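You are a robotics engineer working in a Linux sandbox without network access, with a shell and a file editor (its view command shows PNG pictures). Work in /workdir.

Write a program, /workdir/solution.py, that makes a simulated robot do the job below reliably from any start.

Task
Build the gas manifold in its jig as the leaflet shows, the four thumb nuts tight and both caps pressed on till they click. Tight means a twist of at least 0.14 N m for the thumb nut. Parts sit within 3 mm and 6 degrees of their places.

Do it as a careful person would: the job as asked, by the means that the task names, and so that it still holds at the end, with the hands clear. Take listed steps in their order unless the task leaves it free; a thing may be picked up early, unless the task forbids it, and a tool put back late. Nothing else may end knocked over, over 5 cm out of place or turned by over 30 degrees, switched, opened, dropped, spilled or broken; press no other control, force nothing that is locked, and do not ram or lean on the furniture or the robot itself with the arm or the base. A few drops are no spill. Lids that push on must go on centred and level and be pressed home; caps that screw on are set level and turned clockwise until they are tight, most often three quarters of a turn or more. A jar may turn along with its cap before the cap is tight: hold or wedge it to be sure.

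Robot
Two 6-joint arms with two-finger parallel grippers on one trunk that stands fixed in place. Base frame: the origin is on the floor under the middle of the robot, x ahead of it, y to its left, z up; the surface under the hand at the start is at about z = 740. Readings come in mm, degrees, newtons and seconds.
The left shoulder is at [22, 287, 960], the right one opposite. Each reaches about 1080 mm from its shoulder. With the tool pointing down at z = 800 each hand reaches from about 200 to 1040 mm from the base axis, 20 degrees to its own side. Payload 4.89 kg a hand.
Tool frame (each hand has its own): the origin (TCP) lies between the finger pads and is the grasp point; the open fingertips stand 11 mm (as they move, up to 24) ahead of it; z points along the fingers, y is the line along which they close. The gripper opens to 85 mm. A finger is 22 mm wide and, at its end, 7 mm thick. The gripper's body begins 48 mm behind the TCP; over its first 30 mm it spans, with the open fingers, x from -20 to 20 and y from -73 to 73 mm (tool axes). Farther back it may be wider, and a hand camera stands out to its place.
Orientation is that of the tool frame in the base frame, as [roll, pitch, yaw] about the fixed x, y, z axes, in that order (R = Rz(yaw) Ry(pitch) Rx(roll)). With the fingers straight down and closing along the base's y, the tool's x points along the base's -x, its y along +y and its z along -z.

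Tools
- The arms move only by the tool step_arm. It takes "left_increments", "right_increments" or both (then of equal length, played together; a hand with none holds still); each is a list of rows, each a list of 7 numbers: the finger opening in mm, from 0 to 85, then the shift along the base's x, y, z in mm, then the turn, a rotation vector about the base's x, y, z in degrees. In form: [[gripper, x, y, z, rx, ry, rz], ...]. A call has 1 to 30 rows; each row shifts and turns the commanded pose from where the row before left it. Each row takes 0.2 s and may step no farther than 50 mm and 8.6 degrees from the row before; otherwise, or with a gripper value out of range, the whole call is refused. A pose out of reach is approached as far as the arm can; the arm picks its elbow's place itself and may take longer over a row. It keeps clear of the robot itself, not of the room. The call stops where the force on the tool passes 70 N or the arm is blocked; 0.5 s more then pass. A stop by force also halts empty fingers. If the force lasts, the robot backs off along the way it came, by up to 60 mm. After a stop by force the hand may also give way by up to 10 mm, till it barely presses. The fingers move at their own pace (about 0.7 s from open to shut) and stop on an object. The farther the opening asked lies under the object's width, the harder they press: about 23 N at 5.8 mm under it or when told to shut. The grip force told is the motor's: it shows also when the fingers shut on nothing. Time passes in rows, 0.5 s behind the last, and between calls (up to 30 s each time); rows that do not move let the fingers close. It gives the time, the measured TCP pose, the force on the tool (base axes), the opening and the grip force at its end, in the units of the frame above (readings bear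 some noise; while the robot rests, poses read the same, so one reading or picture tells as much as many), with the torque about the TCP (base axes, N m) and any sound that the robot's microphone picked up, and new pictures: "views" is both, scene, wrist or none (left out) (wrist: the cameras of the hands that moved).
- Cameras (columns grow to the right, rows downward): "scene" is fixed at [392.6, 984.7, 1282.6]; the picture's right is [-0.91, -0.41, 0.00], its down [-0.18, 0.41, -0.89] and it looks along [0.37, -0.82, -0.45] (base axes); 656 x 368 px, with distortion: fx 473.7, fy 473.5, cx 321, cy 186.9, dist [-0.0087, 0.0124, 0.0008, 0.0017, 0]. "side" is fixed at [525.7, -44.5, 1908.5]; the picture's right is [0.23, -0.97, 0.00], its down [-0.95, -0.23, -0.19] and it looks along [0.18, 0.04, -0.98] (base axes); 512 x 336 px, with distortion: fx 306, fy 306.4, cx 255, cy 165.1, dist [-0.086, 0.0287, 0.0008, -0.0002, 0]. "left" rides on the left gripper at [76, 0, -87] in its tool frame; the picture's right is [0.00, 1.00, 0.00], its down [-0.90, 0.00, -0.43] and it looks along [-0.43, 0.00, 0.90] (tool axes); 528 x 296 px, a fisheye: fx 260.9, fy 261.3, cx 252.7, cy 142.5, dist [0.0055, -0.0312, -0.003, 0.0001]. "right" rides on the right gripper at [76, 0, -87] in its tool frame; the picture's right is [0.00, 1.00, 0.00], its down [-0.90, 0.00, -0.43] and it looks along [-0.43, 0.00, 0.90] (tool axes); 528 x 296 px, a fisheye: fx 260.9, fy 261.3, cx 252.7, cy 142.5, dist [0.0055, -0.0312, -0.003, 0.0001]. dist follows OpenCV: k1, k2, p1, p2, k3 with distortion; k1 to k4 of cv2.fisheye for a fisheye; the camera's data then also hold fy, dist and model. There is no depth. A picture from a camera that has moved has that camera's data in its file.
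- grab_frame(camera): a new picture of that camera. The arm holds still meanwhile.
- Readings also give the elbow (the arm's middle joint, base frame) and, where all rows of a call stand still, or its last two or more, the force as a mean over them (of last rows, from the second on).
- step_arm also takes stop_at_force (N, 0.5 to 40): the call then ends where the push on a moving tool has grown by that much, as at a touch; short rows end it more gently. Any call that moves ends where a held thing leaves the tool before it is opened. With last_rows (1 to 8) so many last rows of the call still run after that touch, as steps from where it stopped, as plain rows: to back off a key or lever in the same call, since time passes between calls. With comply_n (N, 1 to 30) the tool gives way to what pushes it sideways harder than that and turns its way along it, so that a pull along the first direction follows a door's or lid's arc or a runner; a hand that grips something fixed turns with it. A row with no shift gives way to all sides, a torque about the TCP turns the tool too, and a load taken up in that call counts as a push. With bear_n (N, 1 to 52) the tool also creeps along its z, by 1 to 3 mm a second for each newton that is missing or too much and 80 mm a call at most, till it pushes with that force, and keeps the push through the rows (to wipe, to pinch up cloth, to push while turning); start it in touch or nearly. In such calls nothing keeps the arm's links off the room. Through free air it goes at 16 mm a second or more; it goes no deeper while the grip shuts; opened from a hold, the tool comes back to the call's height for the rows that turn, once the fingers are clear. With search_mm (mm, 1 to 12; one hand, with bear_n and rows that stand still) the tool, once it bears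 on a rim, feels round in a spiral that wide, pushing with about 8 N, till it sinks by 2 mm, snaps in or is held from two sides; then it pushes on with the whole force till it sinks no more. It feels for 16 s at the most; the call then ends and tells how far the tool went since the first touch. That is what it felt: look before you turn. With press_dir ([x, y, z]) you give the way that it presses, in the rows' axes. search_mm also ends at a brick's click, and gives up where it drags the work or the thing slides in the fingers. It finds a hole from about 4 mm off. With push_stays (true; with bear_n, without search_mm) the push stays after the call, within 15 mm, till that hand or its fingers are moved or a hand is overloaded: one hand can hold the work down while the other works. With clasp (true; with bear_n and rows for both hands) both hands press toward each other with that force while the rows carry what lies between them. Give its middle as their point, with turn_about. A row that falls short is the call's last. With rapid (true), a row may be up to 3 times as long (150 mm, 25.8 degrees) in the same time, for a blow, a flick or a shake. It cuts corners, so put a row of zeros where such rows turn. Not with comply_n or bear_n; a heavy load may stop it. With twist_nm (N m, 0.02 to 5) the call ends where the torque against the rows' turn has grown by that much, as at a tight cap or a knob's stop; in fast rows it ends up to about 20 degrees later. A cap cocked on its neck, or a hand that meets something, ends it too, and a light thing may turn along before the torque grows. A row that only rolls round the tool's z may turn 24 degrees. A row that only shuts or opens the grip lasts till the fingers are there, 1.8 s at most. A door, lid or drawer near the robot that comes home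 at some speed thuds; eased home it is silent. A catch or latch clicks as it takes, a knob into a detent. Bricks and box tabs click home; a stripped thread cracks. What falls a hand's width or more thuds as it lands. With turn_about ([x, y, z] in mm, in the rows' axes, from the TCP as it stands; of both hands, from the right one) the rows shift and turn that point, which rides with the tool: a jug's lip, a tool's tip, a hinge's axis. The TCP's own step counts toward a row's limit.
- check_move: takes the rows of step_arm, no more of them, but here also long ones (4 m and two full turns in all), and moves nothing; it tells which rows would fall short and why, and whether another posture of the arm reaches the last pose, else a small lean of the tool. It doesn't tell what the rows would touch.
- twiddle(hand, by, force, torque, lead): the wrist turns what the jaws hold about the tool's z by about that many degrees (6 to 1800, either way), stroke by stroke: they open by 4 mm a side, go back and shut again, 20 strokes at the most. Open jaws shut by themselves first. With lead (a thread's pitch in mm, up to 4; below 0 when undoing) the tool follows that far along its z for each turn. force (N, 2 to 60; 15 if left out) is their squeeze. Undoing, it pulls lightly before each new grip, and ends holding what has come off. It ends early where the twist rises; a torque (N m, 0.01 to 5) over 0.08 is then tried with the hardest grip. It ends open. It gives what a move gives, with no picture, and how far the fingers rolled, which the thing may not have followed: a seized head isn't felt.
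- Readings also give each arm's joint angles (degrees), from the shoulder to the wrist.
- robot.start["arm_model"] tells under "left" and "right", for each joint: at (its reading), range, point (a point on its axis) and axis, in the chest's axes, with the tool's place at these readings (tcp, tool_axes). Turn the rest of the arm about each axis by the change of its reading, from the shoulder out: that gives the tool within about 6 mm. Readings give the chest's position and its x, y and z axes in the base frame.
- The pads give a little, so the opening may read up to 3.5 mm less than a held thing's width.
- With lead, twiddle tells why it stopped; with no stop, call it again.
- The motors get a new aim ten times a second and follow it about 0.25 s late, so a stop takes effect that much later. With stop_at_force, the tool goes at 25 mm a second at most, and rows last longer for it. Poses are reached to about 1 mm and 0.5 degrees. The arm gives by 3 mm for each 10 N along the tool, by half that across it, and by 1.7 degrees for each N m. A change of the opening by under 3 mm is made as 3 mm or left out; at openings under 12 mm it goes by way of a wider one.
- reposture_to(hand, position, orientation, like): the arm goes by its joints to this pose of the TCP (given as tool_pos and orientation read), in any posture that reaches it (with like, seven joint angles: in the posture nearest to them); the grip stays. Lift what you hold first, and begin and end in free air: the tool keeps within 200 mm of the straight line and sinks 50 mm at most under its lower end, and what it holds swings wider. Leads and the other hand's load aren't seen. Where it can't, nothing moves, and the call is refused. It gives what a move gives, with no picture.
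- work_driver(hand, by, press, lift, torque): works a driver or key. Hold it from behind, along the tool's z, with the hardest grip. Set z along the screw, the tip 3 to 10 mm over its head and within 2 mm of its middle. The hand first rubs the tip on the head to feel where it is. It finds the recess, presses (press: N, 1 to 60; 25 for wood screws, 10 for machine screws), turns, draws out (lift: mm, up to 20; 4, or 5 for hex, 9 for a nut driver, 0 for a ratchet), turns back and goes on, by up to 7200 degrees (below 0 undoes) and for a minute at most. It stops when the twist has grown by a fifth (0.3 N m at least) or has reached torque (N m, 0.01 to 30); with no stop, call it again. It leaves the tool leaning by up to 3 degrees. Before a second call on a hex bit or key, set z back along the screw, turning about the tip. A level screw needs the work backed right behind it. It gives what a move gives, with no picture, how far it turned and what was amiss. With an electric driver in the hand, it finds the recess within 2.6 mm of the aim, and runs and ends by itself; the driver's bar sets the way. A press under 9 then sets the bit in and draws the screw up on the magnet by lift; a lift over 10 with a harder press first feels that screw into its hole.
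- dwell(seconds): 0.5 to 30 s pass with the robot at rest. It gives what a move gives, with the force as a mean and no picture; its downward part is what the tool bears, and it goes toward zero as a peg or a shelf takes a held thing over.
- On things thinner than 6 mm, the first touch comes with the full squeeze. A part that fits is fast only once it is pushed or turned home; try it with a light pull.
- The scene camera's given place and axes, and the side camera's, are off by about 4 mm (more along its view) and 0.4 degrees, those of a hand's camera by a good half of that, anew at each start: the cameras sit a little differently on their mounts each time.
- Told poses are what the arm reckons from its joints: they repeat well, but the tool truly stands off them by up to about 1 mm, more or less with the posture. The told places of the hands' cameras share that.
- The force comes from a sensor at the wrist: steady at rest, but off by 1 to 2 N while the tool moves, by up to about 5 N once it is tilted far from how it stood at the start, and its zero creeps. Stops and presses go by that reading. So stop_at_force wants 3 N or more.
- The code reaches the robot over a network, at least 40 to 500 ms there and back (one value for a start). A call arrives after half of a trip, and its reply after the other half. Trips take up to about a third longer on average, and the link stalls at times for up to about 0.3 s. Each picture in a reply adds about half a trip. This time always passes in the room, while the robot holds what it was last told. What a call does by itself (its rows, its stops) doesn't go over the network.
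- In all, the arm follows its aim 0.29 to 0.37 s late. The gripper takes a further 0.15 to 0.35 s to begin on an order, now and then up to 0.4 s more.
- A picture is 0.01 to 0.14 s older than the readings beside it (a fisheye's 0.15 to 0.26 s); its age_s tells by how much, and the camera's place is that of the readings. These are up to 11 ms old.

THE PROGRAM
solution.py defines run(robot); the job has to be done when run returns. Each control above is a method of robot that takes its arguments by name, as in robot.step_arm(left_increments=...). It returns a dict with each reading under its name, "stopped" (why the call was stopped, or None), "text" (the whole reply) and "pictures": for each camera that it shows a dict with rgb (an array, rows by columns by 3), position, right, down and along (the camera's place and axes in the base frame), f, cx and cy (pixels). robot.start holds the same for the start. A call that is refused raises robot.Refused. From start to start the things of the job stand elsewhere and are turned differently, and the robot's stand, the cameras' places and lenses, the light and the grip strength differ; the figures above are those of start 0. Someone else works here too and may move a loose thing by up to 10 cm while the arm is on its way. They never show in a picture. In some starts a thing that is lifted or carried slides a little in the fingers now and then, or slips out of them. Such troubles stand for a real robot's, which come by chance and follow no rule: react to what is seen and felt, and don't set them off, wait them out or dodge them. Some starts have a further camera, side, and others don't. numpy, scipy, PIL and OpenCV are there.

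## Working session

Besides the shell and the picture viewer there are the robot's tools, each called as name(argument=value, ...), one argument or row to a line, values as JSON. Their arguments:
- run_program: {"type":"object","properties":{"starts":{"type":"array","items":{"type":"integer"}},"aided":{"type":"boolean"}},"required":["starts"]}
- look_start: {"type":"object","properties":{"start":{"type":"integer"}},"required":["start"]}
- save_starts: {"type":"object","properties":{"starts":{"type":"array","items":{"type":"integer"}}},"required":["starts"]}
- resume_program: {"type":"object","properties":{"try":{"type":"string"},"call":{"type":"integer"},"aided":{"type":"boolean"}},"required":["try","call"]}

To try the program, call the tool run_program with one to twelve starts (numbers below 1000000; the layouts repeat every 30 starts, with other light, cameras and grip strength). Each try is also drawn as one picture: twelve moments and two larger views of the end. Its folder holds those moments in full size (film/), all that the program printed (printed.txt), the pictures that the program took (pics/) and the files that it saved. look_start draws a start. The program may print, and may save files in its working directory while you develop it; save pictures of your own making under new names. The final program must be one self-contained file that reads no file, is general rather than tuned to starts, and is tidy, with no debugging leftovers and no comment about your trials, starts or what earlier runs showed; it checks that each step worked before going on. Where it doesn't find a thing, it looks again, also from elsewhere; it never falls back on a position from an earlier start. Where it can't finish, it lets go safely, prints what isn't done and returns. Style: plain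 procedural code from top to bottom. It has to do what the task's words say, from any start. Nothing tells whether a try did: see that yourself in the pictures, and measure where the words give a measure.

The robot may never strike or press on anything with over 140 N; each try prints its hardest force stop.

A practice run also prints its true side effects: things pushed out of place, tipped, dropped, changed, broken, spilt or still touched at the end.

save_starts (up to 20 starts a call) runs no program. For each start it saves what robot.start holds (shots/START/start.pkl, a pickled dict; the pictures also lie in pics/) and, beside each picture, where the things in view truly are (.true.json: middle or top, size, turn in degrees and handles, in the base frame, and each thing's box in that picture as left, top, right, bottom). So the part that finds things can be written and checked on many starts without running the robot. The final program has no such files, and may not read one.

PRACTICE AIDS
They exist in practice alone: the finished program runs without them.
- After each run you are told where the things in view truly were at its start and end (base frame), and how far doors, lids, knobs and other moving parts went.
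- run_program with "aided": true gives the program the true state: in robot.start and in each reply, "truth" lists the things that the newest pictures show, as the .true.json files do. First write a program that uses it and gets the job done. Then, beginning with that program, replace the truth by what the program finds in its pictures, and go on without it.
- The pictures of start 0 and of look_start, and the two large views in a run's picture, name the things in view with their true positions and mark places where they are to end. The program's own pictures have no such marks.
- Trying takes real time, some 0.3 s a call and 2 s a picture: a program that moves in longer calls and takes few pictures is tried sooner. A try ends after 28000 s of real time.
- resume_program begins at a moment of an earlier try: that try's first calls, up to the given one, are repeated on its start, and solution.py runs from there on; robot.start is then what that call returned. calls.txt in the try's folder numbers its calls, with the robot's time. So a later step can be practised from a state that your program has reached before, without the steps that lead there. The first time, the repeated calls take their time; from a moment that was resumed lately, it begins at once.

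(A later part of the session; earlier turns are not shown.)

```bash
cd /workdir && cat src/d_arms.py src/e_plan.py
```

```text
# ---------------------------------------------------------------- moving the arms

ARM_ROOT, ARM_LENGTH, ARM_SIDE, WRIST_LINK, WRIST = np.array([60, 420, 0]), 817.2, 134.0, 100.0, 242.0
DOWN = np.diag([-1.0, 1.0, -1.0])
WRIST_BALL = 60 * unit(np.array([(0, 0, -1), (1, 0, -1), (-1, 0, -1), (0, 1, -1), (0, -1, -1), (1, 0, 0)], float))


def posture(arm, tools):
    """For tool poses: the reach to spare, the last joint's angle, the wrist's joints and the arm's heading."""
    mirror = np.array([1, arm["side"], 1])
    root = world["chest"] + ARM_ROOT * mirror
    x, z = tools[..., :3, 0] * mirror, tools[..., :3, 2] * mirror
    wrist = (tools[..., :3, 3] - root) * mirror - WRIST * z
    heading = np.arctan2(wrist[..., 1], wrist[..., 0]) + np.arcsin(ARM_SIDE / np.hypot(wrist[..., 0], wrist[..., 1]))
    ahead = np.stack([np.cos(heading), np.sin(heading), 0 * heading], -1)
    aside = np.cross(UP, ahead)
    link = unit(np.cross(z, aside))
    joint = wrist - WRIST_LINK * link
    spare = ARM_LENGTH - np.hypot((joint * ahead).sum(-1), joint[..., 2])
    roll = np.degrees(np.arctan2((np.cross(link, x) * z).sum(-1), -(link * x).sum(-1)))
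    return spare, arm["side"] * roll, np.stack([wrist, joint, joint + 127 * aside], -2) * mirror + root, ahead * mirror


def attitude(tool):
    """A tool pose as x, y, z, tilt about x, tilt about y and yaw: a form that can be interpolated."""
    tilt = swing(-UP, tool[:3, 2])
    level = turn(-tilt) @ tool[:3, :3]
    return np.r_[tool[:3, 3], tilt[:2], np.degrees(np.arctan2(-level[0, 1], level[1, 1]))]


def tools_at(attitudes):
    tilts = Rotation.from_rotvec(attitudes[:, 3:] * (1, 1, 0), degrees=True)
    yaws = Rotation.from_rotvec(attitudes[:, 3:] * UP, degrees=True)
    tools = np.tile(np.eye(4), (len(attitudes), 1, 1))
    tools[:, :3, :3], tools[:, :3, 3] = (tilts * yaws).as_matrix() @ DOWN, attitudes[:, :3]
    return tools


def hand_at(position, yaw=0, pitch=0):
    return pose(position, turn(yaw * UP) @ turn(-pitch * Y) @ DOWN)


def intrusion(heights, tools, points):
    """How deep points of the tool frame lie under a height map at the most, for each tool pose."""
    placed = points @ np.swapaxes(tools[:, :3, :3], 1, 2) + tools[:, None, :3, 3]
    return (heights_at(heights, placed) - placed[..., 2]).max(1)


def wrist_intrusion(heights, arm, tools):
    placed = posture(arm, tools)[2][:, :, None] + WRIST_BALL
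    return (heights_at(heights, placed) - placed[..., 2]).max((1, 2))


def read(reply):
    """Takes over a reply's readings, in the frame that both arms agree on."""
    world["clicked"] |= any(sound in str(reply.get("heard")) for sound in ("snap", "click"))
    for arm in world["arms"]:
        name = arm["name"]
        rotation = Rotation.from_euler("xyz", reply[name + "_orientation"], degrees=True).as_matrix()
        arm["tool"] = pose(np.array(reply[name + "_tool_pos"]) + arm["offset"], rotation)
        arm["opening"] = float(np.clip(reply[name + "_opening"], 0, 85))
        if arm["load"]:
            arm["load"]["pose"] = arm["tool"] @ arm["hold"]
    return reply


def step(arm, shifts, **options):
    """Plays rows of shifts and turns, and notices when the hand has lost its load."""
    rows = [[float(arm["grip"]), *map(float, shift)] for shift in shifts]
    reply = read(world["robot"].step_arm(**{arm["name"] + "_increments": rows}, **options))
    if arm["load"] and (arm["opening"] < arm["width"] / 2 or "held t" in (reply["stopped"] or "")):
        thing, arm["load"] = arm["load"], None
        forget(thing)
        raise RuntimeError(f"the {thing['kind']} slipped out of the fingers")
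    return reply


def set_grip(arm, opening):
    arm["grip"] = opening
    step(arm, np.zeros((1, 6)))


def follow(arm, route, stride=45.0):
    """Goes through these attitudes, starting and ending gently."""
    legs = np.diff(route, axis=0)
    efforts = np.maximum(np.linalg.norm(legs[:, :3], axis=1) / stride,
                         (np.linalg.norm(legs[:, 3:5], axis=1) + np.abs(legs[:, 5])) / 8)
    marks = np.r_[0, np.cumsum(efforts + 1e-6)]
    stages = np.linspace(0, marks[-1], int(marks[-1] // 27) + 2)
    for start, end in zip(stages, stages[1:]):
        count = int(np.ceil(end - start + 0.9)) + (end - start > 1)
        speeds = np.minimum(np.minimum(np.arange(count) + 1, count - np.arange(count)), 3)
        at = start + (end - start) * np.r_[0, np.cumsum(speeds), speeds.sum()] / speeds.sum()
        tools = tools_at(np.stack([np.interp(at, marks, column) for column in route.T], 1))
        turns = turn_vector(tools[1:, :3, :3] @ np.swapaxes(tools[:-1, :3, :3], 1, 2))
        stopped = step(arm, np.c_[np.diff(tools[:, :3, 3], axis=0), turns])["stopped"]
        if stopped:
            raise RuntimeError(f"the {arm['name']} arm {stopped}")


def ends(arm, goal):
    """The attitudes of the tool and of the goal, with the yaw between them that the last joint can make."""
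    start, end = attitude(arm["tool"]), attitude(goal)
    rolled = posture(arm, goal)[1] - posture(arm, arm["tool"])[1]
    end[5] += 360 * round((rolled - (end[5] - start[5])) / 360)
    return np.array([start, end])


def move(arm, goal, stride=20.0):
    follow(arm, ends(arm, goal), stride)


def settle(arm, goal):
    """Corrects the pose till the readings agree with the goal."""
    for _ in range(4):
        if distance(arm["tool"][:2, 3], goal[:2, 3]) < 0.3 and abs(arm["tool"][2, 3] - goal[2, 3]) < 1.5 and \
                np.linalg.norm(turn_vector(goal[:3, :3] @ arm["tool"][:3, :3].T)) < 0.5:
            return
        move(arm, goal)


def within_reach(arm, route):
    spare, _, _, ahead = posture(arm, tools_at(route))
    return route - np.c_[ahead, 0 * ahead] * np.maximum(4 - spare, 0)[:, None] * 1.1


def lift(arm, shift):
    move(arm, tools_at(within_reach(arm, attitude(shifted(arm["tool"], shift))[None]))[0])


def travel(arm, goal, margin=8.0):
    """Takes the hand over all that is in the way to the goal, or to where it is clear above the goal."""
    wide = obstacles(arm["load"])[2]
    openings = {round(arm["opening"])} if arm["load"] else {round(arm["opening"]), round(arm["grip"])}
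    points = [gripper(opening)[piece] for opening in openings for piece in ("tips", "bulk")]
    points = np.vstack(points + ([apply(arm["hold"], PARTS[arm["load"]["kind"]]["body"]["points"])]
                                 if arm["load"] else []))
    start, end = within_reach(arm, ends(arm, goal))
    span, turning = distance(start[:2], end[:2]), distance(start[3:], end[3:])
    share = np.linspace(0, 1, int(span / 10 + turning / 3) + 2)[:, None]
    above = margin + ((18 if arm["load"] else 45) - margin) * ramp(span + turning, 40, 120)
    routes = []
    for shift, twist in ((share, share), (ramp(share, 0, 0.5), ramp(share, 0.5, 1)),
                         (ramp(share, 0.5, 1), ramp(share, 0, 0.5))):
        route = within_reach(arm, start + (end - start) * np.c_[shift, shift, shift, twist, twist, twist])
        tools = tools_at(route)
        floor = route[:, 2] + np.maximum(intrusion(wide, tools, points), wrist_intrusion(wide, arm, tools))
        heights = ndimage.maximum_filter1d(floor, 5, mode="nearest") + above
        heights = (heights - 0.6 * (span + turning) * np.abs(share - share.T)).max(1)
        route[:, 2] = np.maximum(route[:, 2], heights)
        routes.append((route[:, 2].max() + 25 * (shift is not share), within_reach(arm, route), floor[-1]))
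    _, route, floor = min(routes, key=lambda option: option[0])
    stride = 32.0 if arm["load"] else 45.0
    if route[0, 2] > start[2] + 2:
        grip, arm["grip"] = arm["grip"], arm["grip"] if arm["load"] else min(arm["grip"], arm["opening"])
        move(arm, tools_at(route[:1])[0], 20.0)
        arm["grip"] = grip
    end[2] = max(end[2], floor + margin)
    route[0] = ends(arm, goal)[0]
    follow(arm, route, stride)
    if route[-1, 2] > end[2] + 2:
        move(arm, tools_at(within_reach(arm, end[None]))[0], stride)


def feel(arm, shift, force=4.0, stride=1.5):
    """Shifts the tool slowly, and tells whether it met something on the way."""
    count = int(np.ceil(np.linalg.norm(shift) / stride))
    for done in range(0, count, 30):
        if step(arm, [np.r_[shift / count, 0, 0, 0]] * min(30, count - done), stop_at_force=force)["stopped"]:
            return True
    return False


def descend(arm, goal, above, beyond, force=4.0):
    """Lines up a little above the goal and feels down to it. Gives the height that is left."""
    way = unit(UP - goal[:3, 1] * goal[2, 1])

    def left():
        return (arm["tool"][2, 3] - goal[2, 3]) / way[2]

    move(arm, shifted(goal, max(left(), above) * way))
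    if left() > above + 1 and feel(arm, (above - left()) * way, 8.0, 4.0):
        return left()
    settle(arm, shifted(goal, above * way))
    feel(arm, -(left() + beyond) * way, force)
    return left()


def press(arm, force, **search):
    step(arm, np.zeros((4, 6)), bear_n=force, press_dir=[0, 0, -1], **search)


def park(arm):
    place = world["chest"] + (520, 520 * arm["side"], 40)
    if distance(arm["tool"][:3, 3], place) > 20:
        arm["grip"] = arm["grip"] if arm["load"] else 85
        travel(arm, hand_at(place))


def use(arm):
    """Gets the other arm out of this one's way."""
    for other in world["arms"]:
        if other is not arm:
            park(other)
    return arm


# ---------------------------------------------------------------- choosing grips

def hand_poses(arm, its, where, maps, drop=0.0):
    """The cost of each of a part's grips in each of its turns, for the part in this pose."""
    tools = where @ its["turns"][:, None] @ its["tools"]
    spare, roll, _, _ = posture(arm, tools)
    tilt, slope = angle(tools[..., :3, 2], -UP), np.degrees(np.arcsin(np.minimum(np.abs(tools[..., 2, 1]), 1)))
    costs = (tilt / 35) ** 2 + (slope / 10) ** 2 + 1.5 * ramp(-spare, -40, -10) + 0.4 * (roll / 120) ** 2
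    costs[(spare < 5) | (np.abs(roll) > 166) | (tilt > 72) | (slope > 32)] = np.inf
    close, near, wide = maps
    for width, opening in set(zip(its["widths"], its["openings"])):
        index = np.isfinite(costs) & (its["widths"] == width) & (its["openings"] == opening)
        if index.any():
            shut, opened = gripper(round(width)), gripper(round(opening))
            tips = np.vstack([shut["tips"], opened["tips"]])
            depth, brush = (intrusion(heights, tools[index], tips) for heights in (close, near))
            bulk = np.maximum(intrusion(near, tools[index], opened["bulk"]), wrist_intrusion(wide, arm, tools[index]))
            clear = (depth < drop - 0.5) & (bulk < drop - 3)
            costs[index] += np.where(clear, 0.15 * np.maximum(depth + 1, 0) + 1.5 * (brush > depth + 1) * (brush > 0)
                                     + ramp(bulk, -12, -3), np.inf)
    return costs


def seat_pose(seat, jig):
    return jig @ pose(seat["place"])


def seat_costs(arm, seat, maps):
    its = PARTS[seat["kind"]]
    return np.where(its["firms"], hand_poses(arm, its, seat_pose(seat, world["jig"]), maps, its["drop"]), np.inf)


def rough_grips(thing, maps):
    """The best of many pinches from all round on a thing as it lies, to fetch it from where no other grip fits."""
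    its, back, grips = PARTS[thing["kind"]], inverse(thing["pose"]), []
    points, off_centre = apply(thing["pose"], its["body"]["points"]), np.clip(its["body"]["radius"] / 3, 9, 30)
    for yaw, aside in itertools.product(range(0, 180, 15), off_centre * np.array([0, 0.6, -0.6, 1, -1])):
        along, closing, _ = turn(yaw * UP).T
        centre = apply(thing["pose"], its["grips"][0]["centre"]) + aside * along
        across = (points - centre)[np.abs((points - centre) @ along) < 12] @ closing
        if len(across) < 10 or np.ptp(across) > 62:
            continue
        middle, width = centre + (across.min() + across.max()) / 2 * closing, round(np.ptp(across))
        for tilt in np.radians(np.arange(-48, 49, 12)):
            deepest = (centre[2] - points[:, 2].min() - 0.9 - 11 * abs(np.sin(tilt))) / np.cos(tilt)
            holds = [(depth, 0, width / 6 - depth / 4 + 4 * abs(aside) / off_centre)
                     for depth in {min(deepest, 8), min(deepest, 2)} if depth > 0]
            grips += [dict(grip, tool=back @ grip["tool"], centre=apply(back, middle), opening=width + gap,
                           cost=grip["cost"] + GAP - gap)
                      for grip in pinches(middle, width, closing, np.degrees([tilt]), holds, firm=False)
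                      for gap in (GAP, 5)]
    table = grip_table(grips, 360)
    costs = np.min([hand_poses(arm, table, thing["pose"], maps)[0] for arm in world["arms"]], 0) + table["costs"]
    return grip_table([grips[index] for index in np.argsort(costs)[:300]], 360)


def transfer(arm, thing, its, picks, places, where):
    """The best way for this arm to take the thing and bring it to a pose, given its grips' costs at both ends."""
    totals = its["costs"] + picks.min(0) + places.min(0)
    index = totals.argmin()
    start = thing["pose"] @ its["turns"][picks[:, index].argmin()]
    return {"cost": totals[index], "arm": arm, "thing": thing, "grip": its["grips"][index], "start": start,
            "pick": start @ its["tools"][index], "turn": its["turns"][places[:, index].argmin()], "goal": where}


def pick_costs(thing, its, maps):
    """For each arm that can take the thing, its grips' costs. Those near to how the hand stands come cheaper."""
    tools, picks = thing["pose"] @ its["turns"][:, None] @ its["tools"], []
    missed = [2.0 * (np.abs(tools - tool)[..., :3, :] < (0.2, 0.2, 0.2, 6)).all((-1, -2)) for tool in world["missed"]]
    for arm in world["arms"]:
        away = np.linalg.norm(tools[..., :2, 3] - arm["tool"][:2, 3], axis=-1) + \
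            angle(tools[..., :3, 0], arm["tool"][:3, 0]) + angle(tools[..., :3, 2], arm["tool"][:3, 2])
        picks.append((arm, hand_poses(arm, its, thing["pose"], maps) + ramp(away, 0, 60) + sum(missed)))
    return [(arm, costs) for arm, costs in picks if np.isfinite(costs).any()]


def cheapest(plans):
    return min([plan for plan in plans if np.isfinite(plan["cost"])], key=lambda plan: plan["cost"], default=None)


def lying_at(kind, way, yaw, spot, lean=(0, 0, 0)):
    """The pose of a part that touches the table, with its middle over the spot."""
    rotation = turn(yaw * UP) @ turn(swing(way["down"], -UP)) @ turn(lean)
    middle = rotation @ PARTS[kind]["body"]["middle"]
    return pose((*(spot - middle[:2]), TABLE - lowest(kind, rotation)), rotation)


def next_move_costs(arm, seat, way, spot, maps):
    """What each grip costs at the end of a move from this way of lying: in the seat, or lying a better way."""
    its, costs = PARTS[seat["kind"]], [seat_costs(arm, seat, maps).min(0)]
    for better in [other for other in its["rests"] if other["rank"] < way["rank"]]:
        costs += [hand_poses(arm, its, lying_at(seat["kind"], better, yaw, spot, lean), maps, 2.0).min(0)
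                  + 14 + 20 * better["rank"] for yaw in range(0, 360, 90) for lean in better["leans"]]
    return np.min(costs, 0) + its["costs"]


def relays(thing, seat, grips, picks, maps, way, spot, yaws, rank):
    """Plans that leave a thing of this rank lying a given way on a spot, with the cost of going on from there."""
    kind, plans = thing["kind"], []
    next_moves = [(arm, next_move_costs(arm, seat, way, spot, maps)) for arm in world["arms"]]
    for yaw in yaws:
        lying = lying_at(kind, way, yaw, spot)
        onward = min((hand_poses(arm, PARTS[kind], lying, maps).min(0) + costs).min() for arm, costs in next_moves)
        dead_end = way["rank"] > 0 and not np.isfinite(onward)
        if rank:
            onward = min(onward, 14 + 25 * way["rank"])
        for lean, (arm, costs) in itertools.product(way["leans"] if np.isfinite(onward) else (), picks):
            release = lying_at(kind, way, yaw, spot, lean)
            plan = transfer(arm, thing, grips, costs, hand_poses(arm, grips, release, maps, 2.0), release)
            plan["cost"] += onward + np.linalg.norm(lean) / 10
            plans.append(dict(plan, lying=lying, dead_end=dead_end))
    return plans


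def plan_relay(thing, seat, grips, picks, maps):
    """The best way to put a thing down on a free spot, from where it can go on to its seat more easily."""
    kind, its = thing["kind"], PARTS[thing["kind"]]
    now, righting = nearest_rest(kind, thing["pose"])
    rank = now["rank"] + (np.linalg.norm(righting) > 15)
    ways = [way for way in its["rests"] if way["leans"] and way["rank"] < max(rank + (grips is not its), 1)]
    taken = grown(maps[2] > TABLE, 10) | grown(~world["top"], 45)
    spots = np.mgrid[650:1030:22, -400:600:40].reshape(2, -1).T
    middle = seat_pose(seat, world["jig"])[:2, 3] if kind == "pipe" or rank else world["chest"][:2] + (690, 0)
    away = np.linalg.norm(spots - middle, axis=1) + 0.5 * np.linalg.norm(spots - thing["pose"][:2, 3], axis=1)
    plans, tried = [], []
    for spot in spots[np.argsort(away)]:
        if heights_at(taken, spot) or any(distance(spot, other) < 60 for other in tried):
            continue
        room = [[yaw for yaw in range(0, 360 if way["down"][2] > -0.99 else grips["symmetry"], 30)
                 if not heights_at(taken, apply(lying_at(kind, way, yaw, spot), its["body"]["skin"])).any()]
                for way in ways]
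        tried += [spot] if any(room) else []
        for way, yaws in zip(ways, room):
            plans += relays(thing, seat, grips, picks, maps, way, spot, yaws, rank) if yaws else []
        best = cheapest(plans)
        if len(tried) >= (2 if best and not best["dead_end"] else 10):
            break
    return cheapest(plans)


def cost_after_push(thing, shift, maps):
    """What it costs to take the thing once it is pushed by this shift. It must lie on a level surface by then."""
    kind, its = thing["kind"], PARTS[thing["kind"]]
    righting = nearest_rest(kind, thing["pose"])[1]
    end = shifted(turned_about(thing["pose"], righting, apply(thing["pose"], its["body"]["middle"])), shift)
    under = heights_at(maps[1], apply(end, its["body"]["points"]))
    fall = end[2, 3] + lowest(kind, end[:3, :3]) - under.max()
    if np.ptp(under) > 1 or not pick_costs({"pose": shifted(end, -fall * UP)}, its, (maps[1], maps[1], maps[2])):
        return np.inf
    return np.linalg.norm(shift) / 20 + 4 * (fall > 5)


def plan_sweep(thing, maps):
    """The best way to push a thing with a fingertip from where it can't be gripped to where it can."""
    body, with_it, plans = PARTS[thing["kind"]]["body"], obstacles(), []
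    points, middle = apply(thing["pose"], body["points"]), apply(thing["pose"], body["middle"])
    floor = min(supports(thing["kind"], middle), key=lambda z: abs(z - points[:, 2].min()))
    core, ground = (points + middle) / 2, np.where(maps[0] > floor + 30, maps[0], world["fixed"])
    for yaw in range(0, 360, 30):
        start = pose((*middle[:2], floor), world["jig"][:3, :3] @ turn(yaw * UP))
        way = start[:3, 0]
        start = shifted(start, (((points - middle) @ way).min() - 3) * way)
        for arm, costs in pick_costs({"pose": start}, SWEEP, with_it):
            costs, onward = costs[0] + SWEEP["costs"], np.inf
            for length in range(6, 130, 6):
                costs += hand_poses(arm, SWEEP, shifted(start, length * way), maps)[0] / 10
                if np.isinf(costs).all() or (heights_at(ground, core + (length - 3) * way) > core[:, 2] + 1).any():
                    break
                earlier, onward = onward, cost_after_push(thing, (length - 3) * way, maps)
                if length > 15 and np.isfinite(onward):
                    grip = SWEEP["grips"][costs.argmin()]
                    plans.append({"cost": costs.min() + onward + 2 * np.isinf(earlier), "arm": arm, "thing": thing,
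                                  "grip": grip, "pick": start @ grip["tool"], "stroke": length * way})
                    if np.isfinite(earlier):
                        break
    return cheapest(plans)


def in_the_way(thing, seat):
    """Whether a loose thing takes up room that the seat's part needs."""
    heights = np.full(MAP_SIZE, TABLE, np.float32)
    add_heights(heights, PARTS[thing["kind"]]["body"], thing["pose"])
    points = apply(seat_pose(seat, world["jig"]), PARTS[seat["kind"]]["body"]["points"])
    return (heights_at(cv2.dilate(heights, np.ones((7, 7), np.uint8)), points) > points[:, 2] - 3).any()


def plan_for(seat):
    """The best next move towards filling the seat: straight there, else by way of the table, else a push."""
    its, goal, options = PARTS[seat["kind"]], seat_pose(seat, world["jig"]), []
    for thing in [thing for thing in loose(seat["kind"]) if in_the_way(thing, seat)] or loose(seat["kind"]):
        maps = obstacles(thing)
        picks = pick_costs(thing, its, maps)
        direct = cheapest([transfer(arm, thing, its, costs, seat_costs(arm, seat, maps), goal) for arm, costs in picks])
        rank = not on_jig(thing), not just_seen(thing), direct["cost"] if direct else np.inf
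        options.append((rank, thing, picks, maps, direct))
    options.sort(key=lambda option: option[0])
    easy = [option for option in options if option[0][2] < 9]
    for (_, _, cost), thing, picks, maps, direct in options:
        misses = sum(distance(tool[:2, 3], thing["pose"][:2, 3]) < 35 for tool in world["missed"])
        plan = plan_sweep(thing, maps) if misses > 2 else None
        if not plan and cost < 9:
            plan = direct
        if not plan and picks and (on_jig(thing) or not easy):
            relay = plan_relay(thing, seat, its, picks, maps)
            plan = cheapest([plan for plan in (direct, relay and dict(relay, cost=relay["cost"] + 3)) if plan])
        if plan:
            return plan
    for _, thing, _, maps, _ in options:
        grips = rough_grips(thing, maps)
        picks = pick_costs(thing, grips, maps)
        plan = picks and plan_relay(thing, seat, grips, picks, maps) or plan_sweep(thing, maps)
        if plan:
            return plan
    return None


def plan_tool(its, where, without=None, drop=0.0):
    """The arm and the tool pose for working on something that stays where it is."""
    maps, plans = obstacles(without), []
    for arm in world["arms"]:
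        tools = where @ its["turns"][:, None] @ its["tools"]
        away = np.linalg.norm(tools[..., :2, 3] - arm["tool"][:2, 3], axis=-1) + \
            angle(tools[..., :3, 0], arm["tool"][:3, 0])
        costs = hand_poses(arm, its, where, maps, drop) + its["costs"] + ramp(away, 0, 300)
        plans.append({"cost": costs.min(), "arm": arm, "tool": tools.reshape(-1, 4, 4)[costs.argmin()]})
    plan = cheapest(plans)
    if not plan:
        raise RuntimeError("no arm can get there")
    return use(plan["arm"]), plan["tool"]
```

```bash
cd /workdir && cat src/f_job.py
```

```text
# ---------------------------------------------------------------- keeping track of the parts

def loose(kind=None):
    return [thing for thing in world["things"] if thing["seat"] is None and kind in (None, thing["kind"])
            and not any(thing is arm["load"] for arm in world["arms"])]


def others(thing):
    return [other for other in world["things"] if other is not thing]


def forget(thing):
    world["things"], world["lost"] = others(thing), thing
    if thing["seat"]:
        thing["seat"]["thing"] = None


def over_jig(points, margin):
    x, y, _ = apply(inverse(world["jig"]), points).T
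    return bool(np.any((np.abs(x) < 65 + margin) & (np.abs(y + 12.5) < 209 + margin)))


def on_jig(thing):
    return over_jig(apply(thing["pose"], PARTS[thing["kind"]]["body"]["skin"]), -2)


def just_seen(thing):
    return thing["found_with"] is world["last_view"]


def look(arm):
    view = make_view(arm, world["robot"].grab_frame(camera=arm["name"])["pictures"][arm["name"]])
    if "tray" in world:
        mark_parts(view)
    world["last_view"] = view
    return view


def views_from(arm, tools):
    use(arm)["grip"] = 85
    views = []
    for tool in tools:
        travel(arm, tool)
        views.append(look(arm))
    return views


def survey(attempt):
    """Pictures of the whole table; each further attempt takes them from other places."""
    views, shift = [], 45 * np.array([np.sin(2.2 * attempt), np.sin(1.3 * attempt), -(attempt % 2)])
    for arm, ys in zip(world["arms"], ((140, 350, 560), (-70, -250, -430))):
        places = [(690, y, 980) for y in ys] + [(850, y, 980) for y in ys[::-1]]
        views += views_from(arm, [hand_at(place + shift, 20 * np.sin(3 * attempt)) for place in places])
    return views


def update(views):
    """Forgets the loose parts that these views should show but don't, and adds what is new."""
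    for thing in loose():
        mask_things(views, others(thing), PARTS[thing["kind"]]["paint"])
        point = thing["pose"][:3, 3]
        near = [view for view in best_views(views, point) if angle(view["pose"][:3, 3] - point, UP) < 50]
        score, shown = overlap(thing["kind"], thing["pose"], near) if near else (1, 0)
        if shown > 0.6 and score < 0.4:
            forget(thing)
    find_things(views)


def look_round(point):
    """Three pictures from different sides of a point."""
    arm = world["arms"][int(point[1] < 0)]
    heading = np.degrees(np.arctan2(*posture(arm, hand_at(point))[3][1::-1]))
    tools = [hand_at((*point[:2], TABLE + 150), heading + yaw) for yaw in (-100, 0, 100)]
    tools.sort(key=lambda tool: abs(posture(arm, tool)[1] - np.sign(posture(arm, arm["tool"])[1] + 0.1) * 180))
    update(views_from(arm, tools))
    for thing in filter(just_seen, loose()):
        thing["checked"] = True


def search(seat):
    """Looks for a part that is missing or can't be had: where it was, at doubtful parts, all over the table."""
    kind = seat["kind"]
    doubtful = [thing for thing in loose() if not thing.get("checked") and (thing["kind"] == kind or (
        PARTS[thing["kind"]]["paint"] == PARTS[kind]["paint"] and (thing["score"] < 0.72 or surplus(thing["kind"]) > 0)))]
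    if doubtful and not world["lost"] and seat["searches"] != 1:
        forget(min(doubtful, key=lambda thing: thing["score"]))
    if world["lost"] and kind != "pipe":
        look_round(world["lost"]["pose"][:3, 3])
    elif seat["searches"] % 3 == 2 and kind != "pipe":
        for y in (-150, 0, 150):
            look_round(apply(world["jig"], y * Y))
    else:
        world["surveys"] += 1
        views = survey(world["surveys"])
        for thing in loose():
            forget(thing)
        find_things(views)
    world["lost"] = None
    seat["searches"] += 1


def get_bearings():
    """Finds the jig, calibrates both cameras on it, and finds all else on the table."""
    views = []
    for attempt in range(3):
        views += survey(attempt)
        if find_jig(views):
            break
    else:
        raise RuntimeError("the jig wasn't found")
    for arm in world["arms"][::-1]:
        place = apply(world["jig"], (-30, 130 * arm["side"] - 20, 140))
        views += views_from(arm, [hand_at(place, yaw * arm["side"], pitch)
                                  for yaw, pitch in ((90, -30), (0, 30), (-110, 0), (0, 0), (110, 0))])
    calibrate(views)
    for attempt in range(3, 6):
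        if map_table(views):
            break
        views += survey(attempt)
    else:
        raise RuntimeError("the tray or the leaflet wasn't found")
    for view in views:
        mark_parts(view)
    find_things(views)
    world["last_view"] = None


def jig_in(view):
    """The jig's pose as this one view has it, which takes out the arm's error in this posture."""
    mask_things([view], world["things"])
    return fit(JIG, world["jig"], [view], (1.5, 1.5, 0.4, 0, 0, 0.1), (3, 2, 1.2, 0.8))


# ---------------------------------------------------------------- handling the parts

def inspect(plan):
    """Looks at the plan's thing from over it and from aside, and works out anew what it is and how it lies."""
    arm, thing = plan["arm"], plan["thing"]
    aside = plan["pick"][:3, 1] * (1, 1, 0)
    aside *= -np.sign(aside @ posture(arm, plan["pick"])[3] + 1e-6)
    along = thing["pose"][:3, 1] * (1, 1, 0)
    shifts = [130 * along, -130 * along] if thing["kind"] == "pipe" else [0 * along]
    arm["grip"], views = WIDE_OPEN, []
    for shift in [85 * UP + 55 * aside + shift for shift in shifts] + [38 * UP]:
        travel(arm, shifted(plan["pick"], shift))
        views.append(look(arm))
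    forget(thing)
    if thing["kind"] == "pipe":
        mask_things(views, world["things"])
        thing = fit_pipe([thing["pose"], thing["pose"] @ yawed(180)], views, views, (8, 5, 3, 1.5))
        world["things"] += [thing] if thing["score"] > 0.52 else []
    update(views)


def grasp(plan):
    """Takes the thing, and notes how it sits in the hand once the pads have centred it."""
    arm, thing, grip = plan["arm"], plan["thing"], plan["grip"]
    set_grip(arm, grip["opening"])
    left = descend(arm, plan["pick"], 10.0, 0.0, 6.0)
    if left < 3:
        set_grip(arm, 0)
    if left >= 3 or not (grip["width"] - 4 if grip["firm"] else 2) < arm["opening"] < grip["width"] + 2.5:
        world["missed"].append(plan["pick"])
        set_grip(arm, grip["opening"])
        raise RuntimeError(f"the fingers didn't get hold of the {thing['kind']}")
    world["missed"] = []
    hold = inverse(arm["tool"]) @ plan["start"]
    centre = apply(hold, grip["centre"])
    hold = turned_about(hold, swing(hold[:3, :3] @ grip["tool"][:3, 1], Y), centre)
    arm.update(load=thing, hold=shifted(hold, -centre * Y), width=min(grip["width"], arm["opening"] + 4))


def sweep(plan):
    """Stands a fingertip behind the thing and pushes it along what it lies on."""
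    arm, thing = plan["arm"], plan["thing"]
    world["missed"] = [plan["pick"]]
    set_grip(arm, plan["grip"]["opening"])
    left = descend(arm, plan["pick"], 10.0, 6.0)
    if left < -5:
        move(arm, plan["pick"])
    if left < 1.5:
        feel(arm, plan["stroke"], 8.0, 3.0)
        thing["pose"] = shifted(thing["pose"], (arm["tool"] - plan["pick"])[:3, 3] * (1, 1, 0))
        move(arm, shifted(arm["tool"], -2 * unit(plan["stroke"])))
    lift(arm, 30 * UP)
    forget(thing)


def let_go(arm):
    """Opens the fingers a little, and draws them up off the part."""
    thing, arm["load"] = arm["load"], None
    set_grip(arm, arm["width"] + GAP)
    lift(arm, 30 * unit(UP - arm["tool"][:3, 1] * arm["tool"][2, 1]))
    return thing


def lay_down(arm):
    """Lowers the load onto whatever is under it."""
    feel(arm, (TABLE - arm["tool"][2, 3]) * UP)
    forget(let_go(arm))


def put_down(plan):
    arm = plan["arm"]
    goal = plan["goal"] @ plan["turn"] @ inverse(arm["hold"])
    travel(arm, goal)
    descend(arm, goal, 6.0, 6.0)
    let_go(arm)["pose"] = plan["lying"]


def set_aside(arm, seat):
    """Puts the load down on the table, to take it afresh."""
    thing = arm["load"]
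    its = PARTS[thing["kind"]]
    costs = np.full((len(its["turns"]), len(its["grips"])), np.inf)
    costs[0, np.abs(its["tools"] - inverse(arm["hold"])).sum((1, 2)).argmin()] = 0
    plan = plan_relay(thing, seat, its, [(arm, costs)], obstacles(thing))
    if plan:
        put_down(plan)
    else:
        lay_down(arm)


def insert(plan, seat):
    """Feels the load into its seat and lets go of it there. The fingers may land before the part does."""
    arm, its = plan["arm"], PARTS[seat["kind"]]
    tool = plan["turn"] @ inverse(arm["hold"])
    landing = max(intrusion(obstacles(arm["load"])[0], (plan["goal"] @ tool)[None],
                            gripper(round(arm["width"]))["tips"])[0], 0)
    world["clicked"] = False
    for width in (3, 5):
        travel(arm, shifted(plan["goal"] @ tool, (its["entry"] + 8) * UP))
        goal = seat_pose(seat, jig_in(look(arm))) @ tool
        left = descend(arm, goal, its["entry"] + 3, 2.0)
        if left > landing + 2.5:
            press(arm, its["push"], search_mm=width)
            left = arm["tool"][2, 3] - goal[2, 3]
        if world["clicked"] and "cap" in seat["kind"] or -5 < left < max(landing, its["drop"]) + 2.5:
            break
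        move(arm, shifted(arm["tool"], (its["entry"] + 8 - left) * UP))
    else:
        raise RuntimeError(f"the {seat['kind']} didn't go into its seat")
    if "cap" in seat["kind"] and not world["clicked"]:
        press(arm, its["push"])
    seat["thing"] = let_go(arm)
    seat["thing"].update(seat=seat, pose=seat_pose(seat, world["jig"]))


def shows_seated(arm, tool, seat):
    """Whether a picture from this tool pose shows the seat's part in its place."""
    arm["grip"] = WIDE_OPEN
    travel(arm, tool)
    view = look(arm)
    jig = jig_in(view)
    mask_things([view], others(seat["thing"]), PARTS[seat["kind"]]["paint"])
    (both, either, _), shift = cover(seat["kind"], seat_pose(seat, jig), view, 6)
    return both / (either + 0.05) > 0.55 and np.linalg.norm(shift) < 3


def height_error(seat, point, push=0):
    """Touches a point of the seat's part with the shut fingers, after a push on it. Gives how high it stands."""
    arm, goal = plan_tool(PROBE, seat_pose(seat, world["jig"]) @ pose(point), drop=1.5)
    arm["grip"] = 0
    travel(arm, shifted(goal, 14 * UP))
    goal = shifted(goal, (jig_in(look(arm)) - world["jig"])[:3, 3])
    left = descend(arm, goal, 6.0, 4.0, 6.0)
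    if push and left > -3:
        press(arm, push)
        left = descend(arm, goal, 6.0, 4.0, 6.0)
    move(arm, shifted(arm["tool"], 12 * UP))
    return left


def stands_level(seat):
    """Whether a valve's spigot stands at its right height."""
    return seat["kind"] != "valve" or abs(height_error(seat, SPIGOT_TOP * UP)) < 2.5


def holds_fast(stopped):
    """Whether a twiddle ended at the torque, or with the fingers slipping at a twist that is enough."""
    slip = re.search(r"at about (\d+\.\d+) N m", stopped or "")
    return float(slip[1]) >= 0.16 if slip else "torque" in (stopped or "")


def screw(seat, turned, by):
    """Turns a nut on from so many degrees by more. Gives how far it is on, and whether it twice held fast."""
    def following(tool):
        return shifted(tool, -np.clip(turned / 360 * THREAD_LEAD, 0, THREAD_LENGTH - 1) * UP)

    arm, goal = plan_tool(TWIST, seat_pose(seat, world["jig"]), seat["thing"])
    arm["grip"] = opening = 22 + GAP + 2
    travel(arm, shifted(goal, 20 * UP))
    goal = shifted(goal, (jig_in(look(arm)) - world["jig"])[:3, 3])
    there = descend(arm, following(goal), 14.0, 0.0, 6.0) < 3
    set_grip(arm, 0 if there else opening)
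    if abs(arm["opening"] - 22) > 4:
        set_grip(arm, opening)
        raise RuntimeError("the nut isn't on its stud")
    arm["grip"], end, stops = opening, turned + by, 0
    while stops < 2 and (end - turned) * by > 0:
        reply = read(world["robot"].twiddle(hand=arm["name"], by=math.copysign(720, by),
                                            lead=math.copysign(THREAD_LEAD, by), torque=TIGHT if by > 0 else 2 * TIGHT))
        turned += math.copysign(max(abs(reply["fingers rolled"]), 1), by)
        stops = stops + 1 if holds_fast(reply["stopped"]) else 0
        if by < 0 and arm["opening"] < 24:
            break
        settle(arm, following(goal))
    set_grip(arm, opening)
    lift(arm, 25 * UP)
    return turned, stops == 2


def tighten(seat):
    """Screws a nut down till it is tight. One that binds early or never does is undone and started again."""
    thread = 360 * THREAD_LENGTH / THREAD_LEAD
    for _ in range(2):
        turned, fast = screw(seat, 0, thread + 1080)
        if fast and height_error(seat, 35 * UP) < -THREAD_LENGTH / 2 + 1.5 * (turned > 0.85 * thread):
            return True
        screw(seat, turned, -turned - 360)
    return False


def finish(arm, seat):
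    """Does what is left to do once a part is in its seat, and tells whether all is well."""
    kind = seat["kind"]
    if kind in ("valve", "seal"):
        return shows_seated(arm, shifted(arm["tool"], 15 * UP), seat) and stands_level(seat)
    if kind == "pipe":
        return all(abs(height_error(seat, (0, y, TUBE + 8.2))) < 2.5 for y in (75, -75))
    if kind == "nut":
        return tighten(seat)
    top = PARTS[kind]["body"]["skin"][:, 2].max() * UP
    if kind == "saddle":
        return abs(height_error(seat, top)) < 2.5 or abs(height_error(seat, top, 15)) < 2.5
    return abs(height_error(seat, top, 0 if world["clicked"] else 40)) < (2.8 if world["clicked"] else 1.2)


def still_seated(seat):
    """Whether one of two pictures shows the seat's part in its place, and it stands level."""
    return any(shows_seated(*plan_tool(PROBE, seat_pose(seat, world["jig"]) @ pose(point)), seat)
               for point in ((0, 0, 50), (-30, 0, 65))) and stands_level(seat)


def review():
    """Checks the seated valves and seals again. One that is out of place counts as lost, with what it bears."""
    world["upset"] = False
    for seat in world["seats"]:
        if seat["done"] and not still_seated(seat):
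            print(f"the {seat['kind']} at {seat['place'][1]:.0f} mm is out of place")
            for other in world["seats"]:
                if other["done"] and other["place"][1] == seat["place"][1] and other["place"][2] >= seat["place"][2]:
                    other["done"] = False
                    forget(other["thing"])


def advance(seat):
    """Makes one move towards filling the seat. A part that has gone missing is looked for first."""
    missing = surplus(seat["kind"]) < 0
    if world["upset"] and seat["kind"] in ("valve", "seal", "pipe") and not missing and not any(map(on_jig, loose())):
        return review()
    plan = None if missing and seat["searches"] < 2 and seat["looks"] < 3 else plan_for(seat)
    if not plan:
        return search(seat)
    if not missing:
        world["lost"], seat["searches"] = None, 0
    arm, thing = use(plan["arm"]), plan["thing"]
    near = distance(plan["pick"][:2, 3], arm["tool"][:2, 3]) < 25 and \
        np.linalg.norm(turn_vector(plan["pick"][:3, :3] @ arm["tool"][:3, :3].T)) < 25
    if not just_seen(thing) or seat["looks"] < (5 if world["last_view"]["arm"] is not arm else 0 if near else 3):
        seat["looks"] += 1
        return inspect(plan)
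    if not near:
        travel(arm, shifted(plan["pick"], 38 * UP))
    world["last_view"], seat["looks"] = None, 0
    world["upset"] |= on_jig(thing)
    if "stroke" in plan:
        return sweep(plan)
    grasp(plan)
    if "lying" in plan:
        return put_down(plan)
    insert(plan, seat)
    if not finish(arm, seat):
        raise RuntimeError(f"the {seat['kind']} doesn't sit right")
    seat["done"] = True
    print(f"{seat['kind']} at {seat['place'][1]:.0f} mm: done")


def recover(seat):
    """After a mishap: puts down what the hands hold, lifts them clear, and no longer trusts the seat."""
    for arm in world["arms"]:
        world["upset"] |= over_jig(arm["tool"][:3, 3], 50)
        if arm["load"]:
            set_aside(arm, seat)
        if arm["tool"][2, 3] < TABLE + 120:
            lift(arm, 30 * UP)
    if seat["thing"]:
        forget(seat["thing"])


def succeeds(action, *arguments):
    try:
        action(*arguments)
        return True
    except Exception as mishap:
        print(mishap)
        return False


def unfilled():
    return [seat for seat in world["seats"] if not seat["done"]]


def build():
    """Always works on the first seat that isn't done, starting afresh after each mishap."""
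    while unfilled() and unfilled()[0]["moves"] < 45 and unfilled()[0]["searches"] < 9:
        seat = unfilled()[0]
        seat["moves"] += 1
        if not succeeds(advance, seat) and not any(succeeds(recover, seat) for _ in range(3)):
            break


def run(robot):
    world.clear()
    world.update(robot=robot, things=[], seats=make_seats(), missed=[], lost=None, last_view=None, surveys=0,
                 clicked=False, upset=False, chest=np.array(robot.start["chest position"], float),
                 fixed=np.full(MAP_SIZE, TABLE, np.float32),
                 arms=[{"name": name, "side": side, "offset": np.zeros(3), "bias": np.zeros(3), "mount": np.eye(4),
                        "table": None, "grip": 85, "load": None} for name, side in (("left", 1), ("right", -1))])
    read(robot.start)
    if succeeds(get_bearings):
        build()
    for arm in world["arms"]:
        if arm["load"]:
            succeeds(lay_down, arm)
        succeeds(park, arm)
    left = [seat["kind"] for seat in unfilled()]
    print("Not done: " + ", ".join(left) if left else "The manifold is built.")
```

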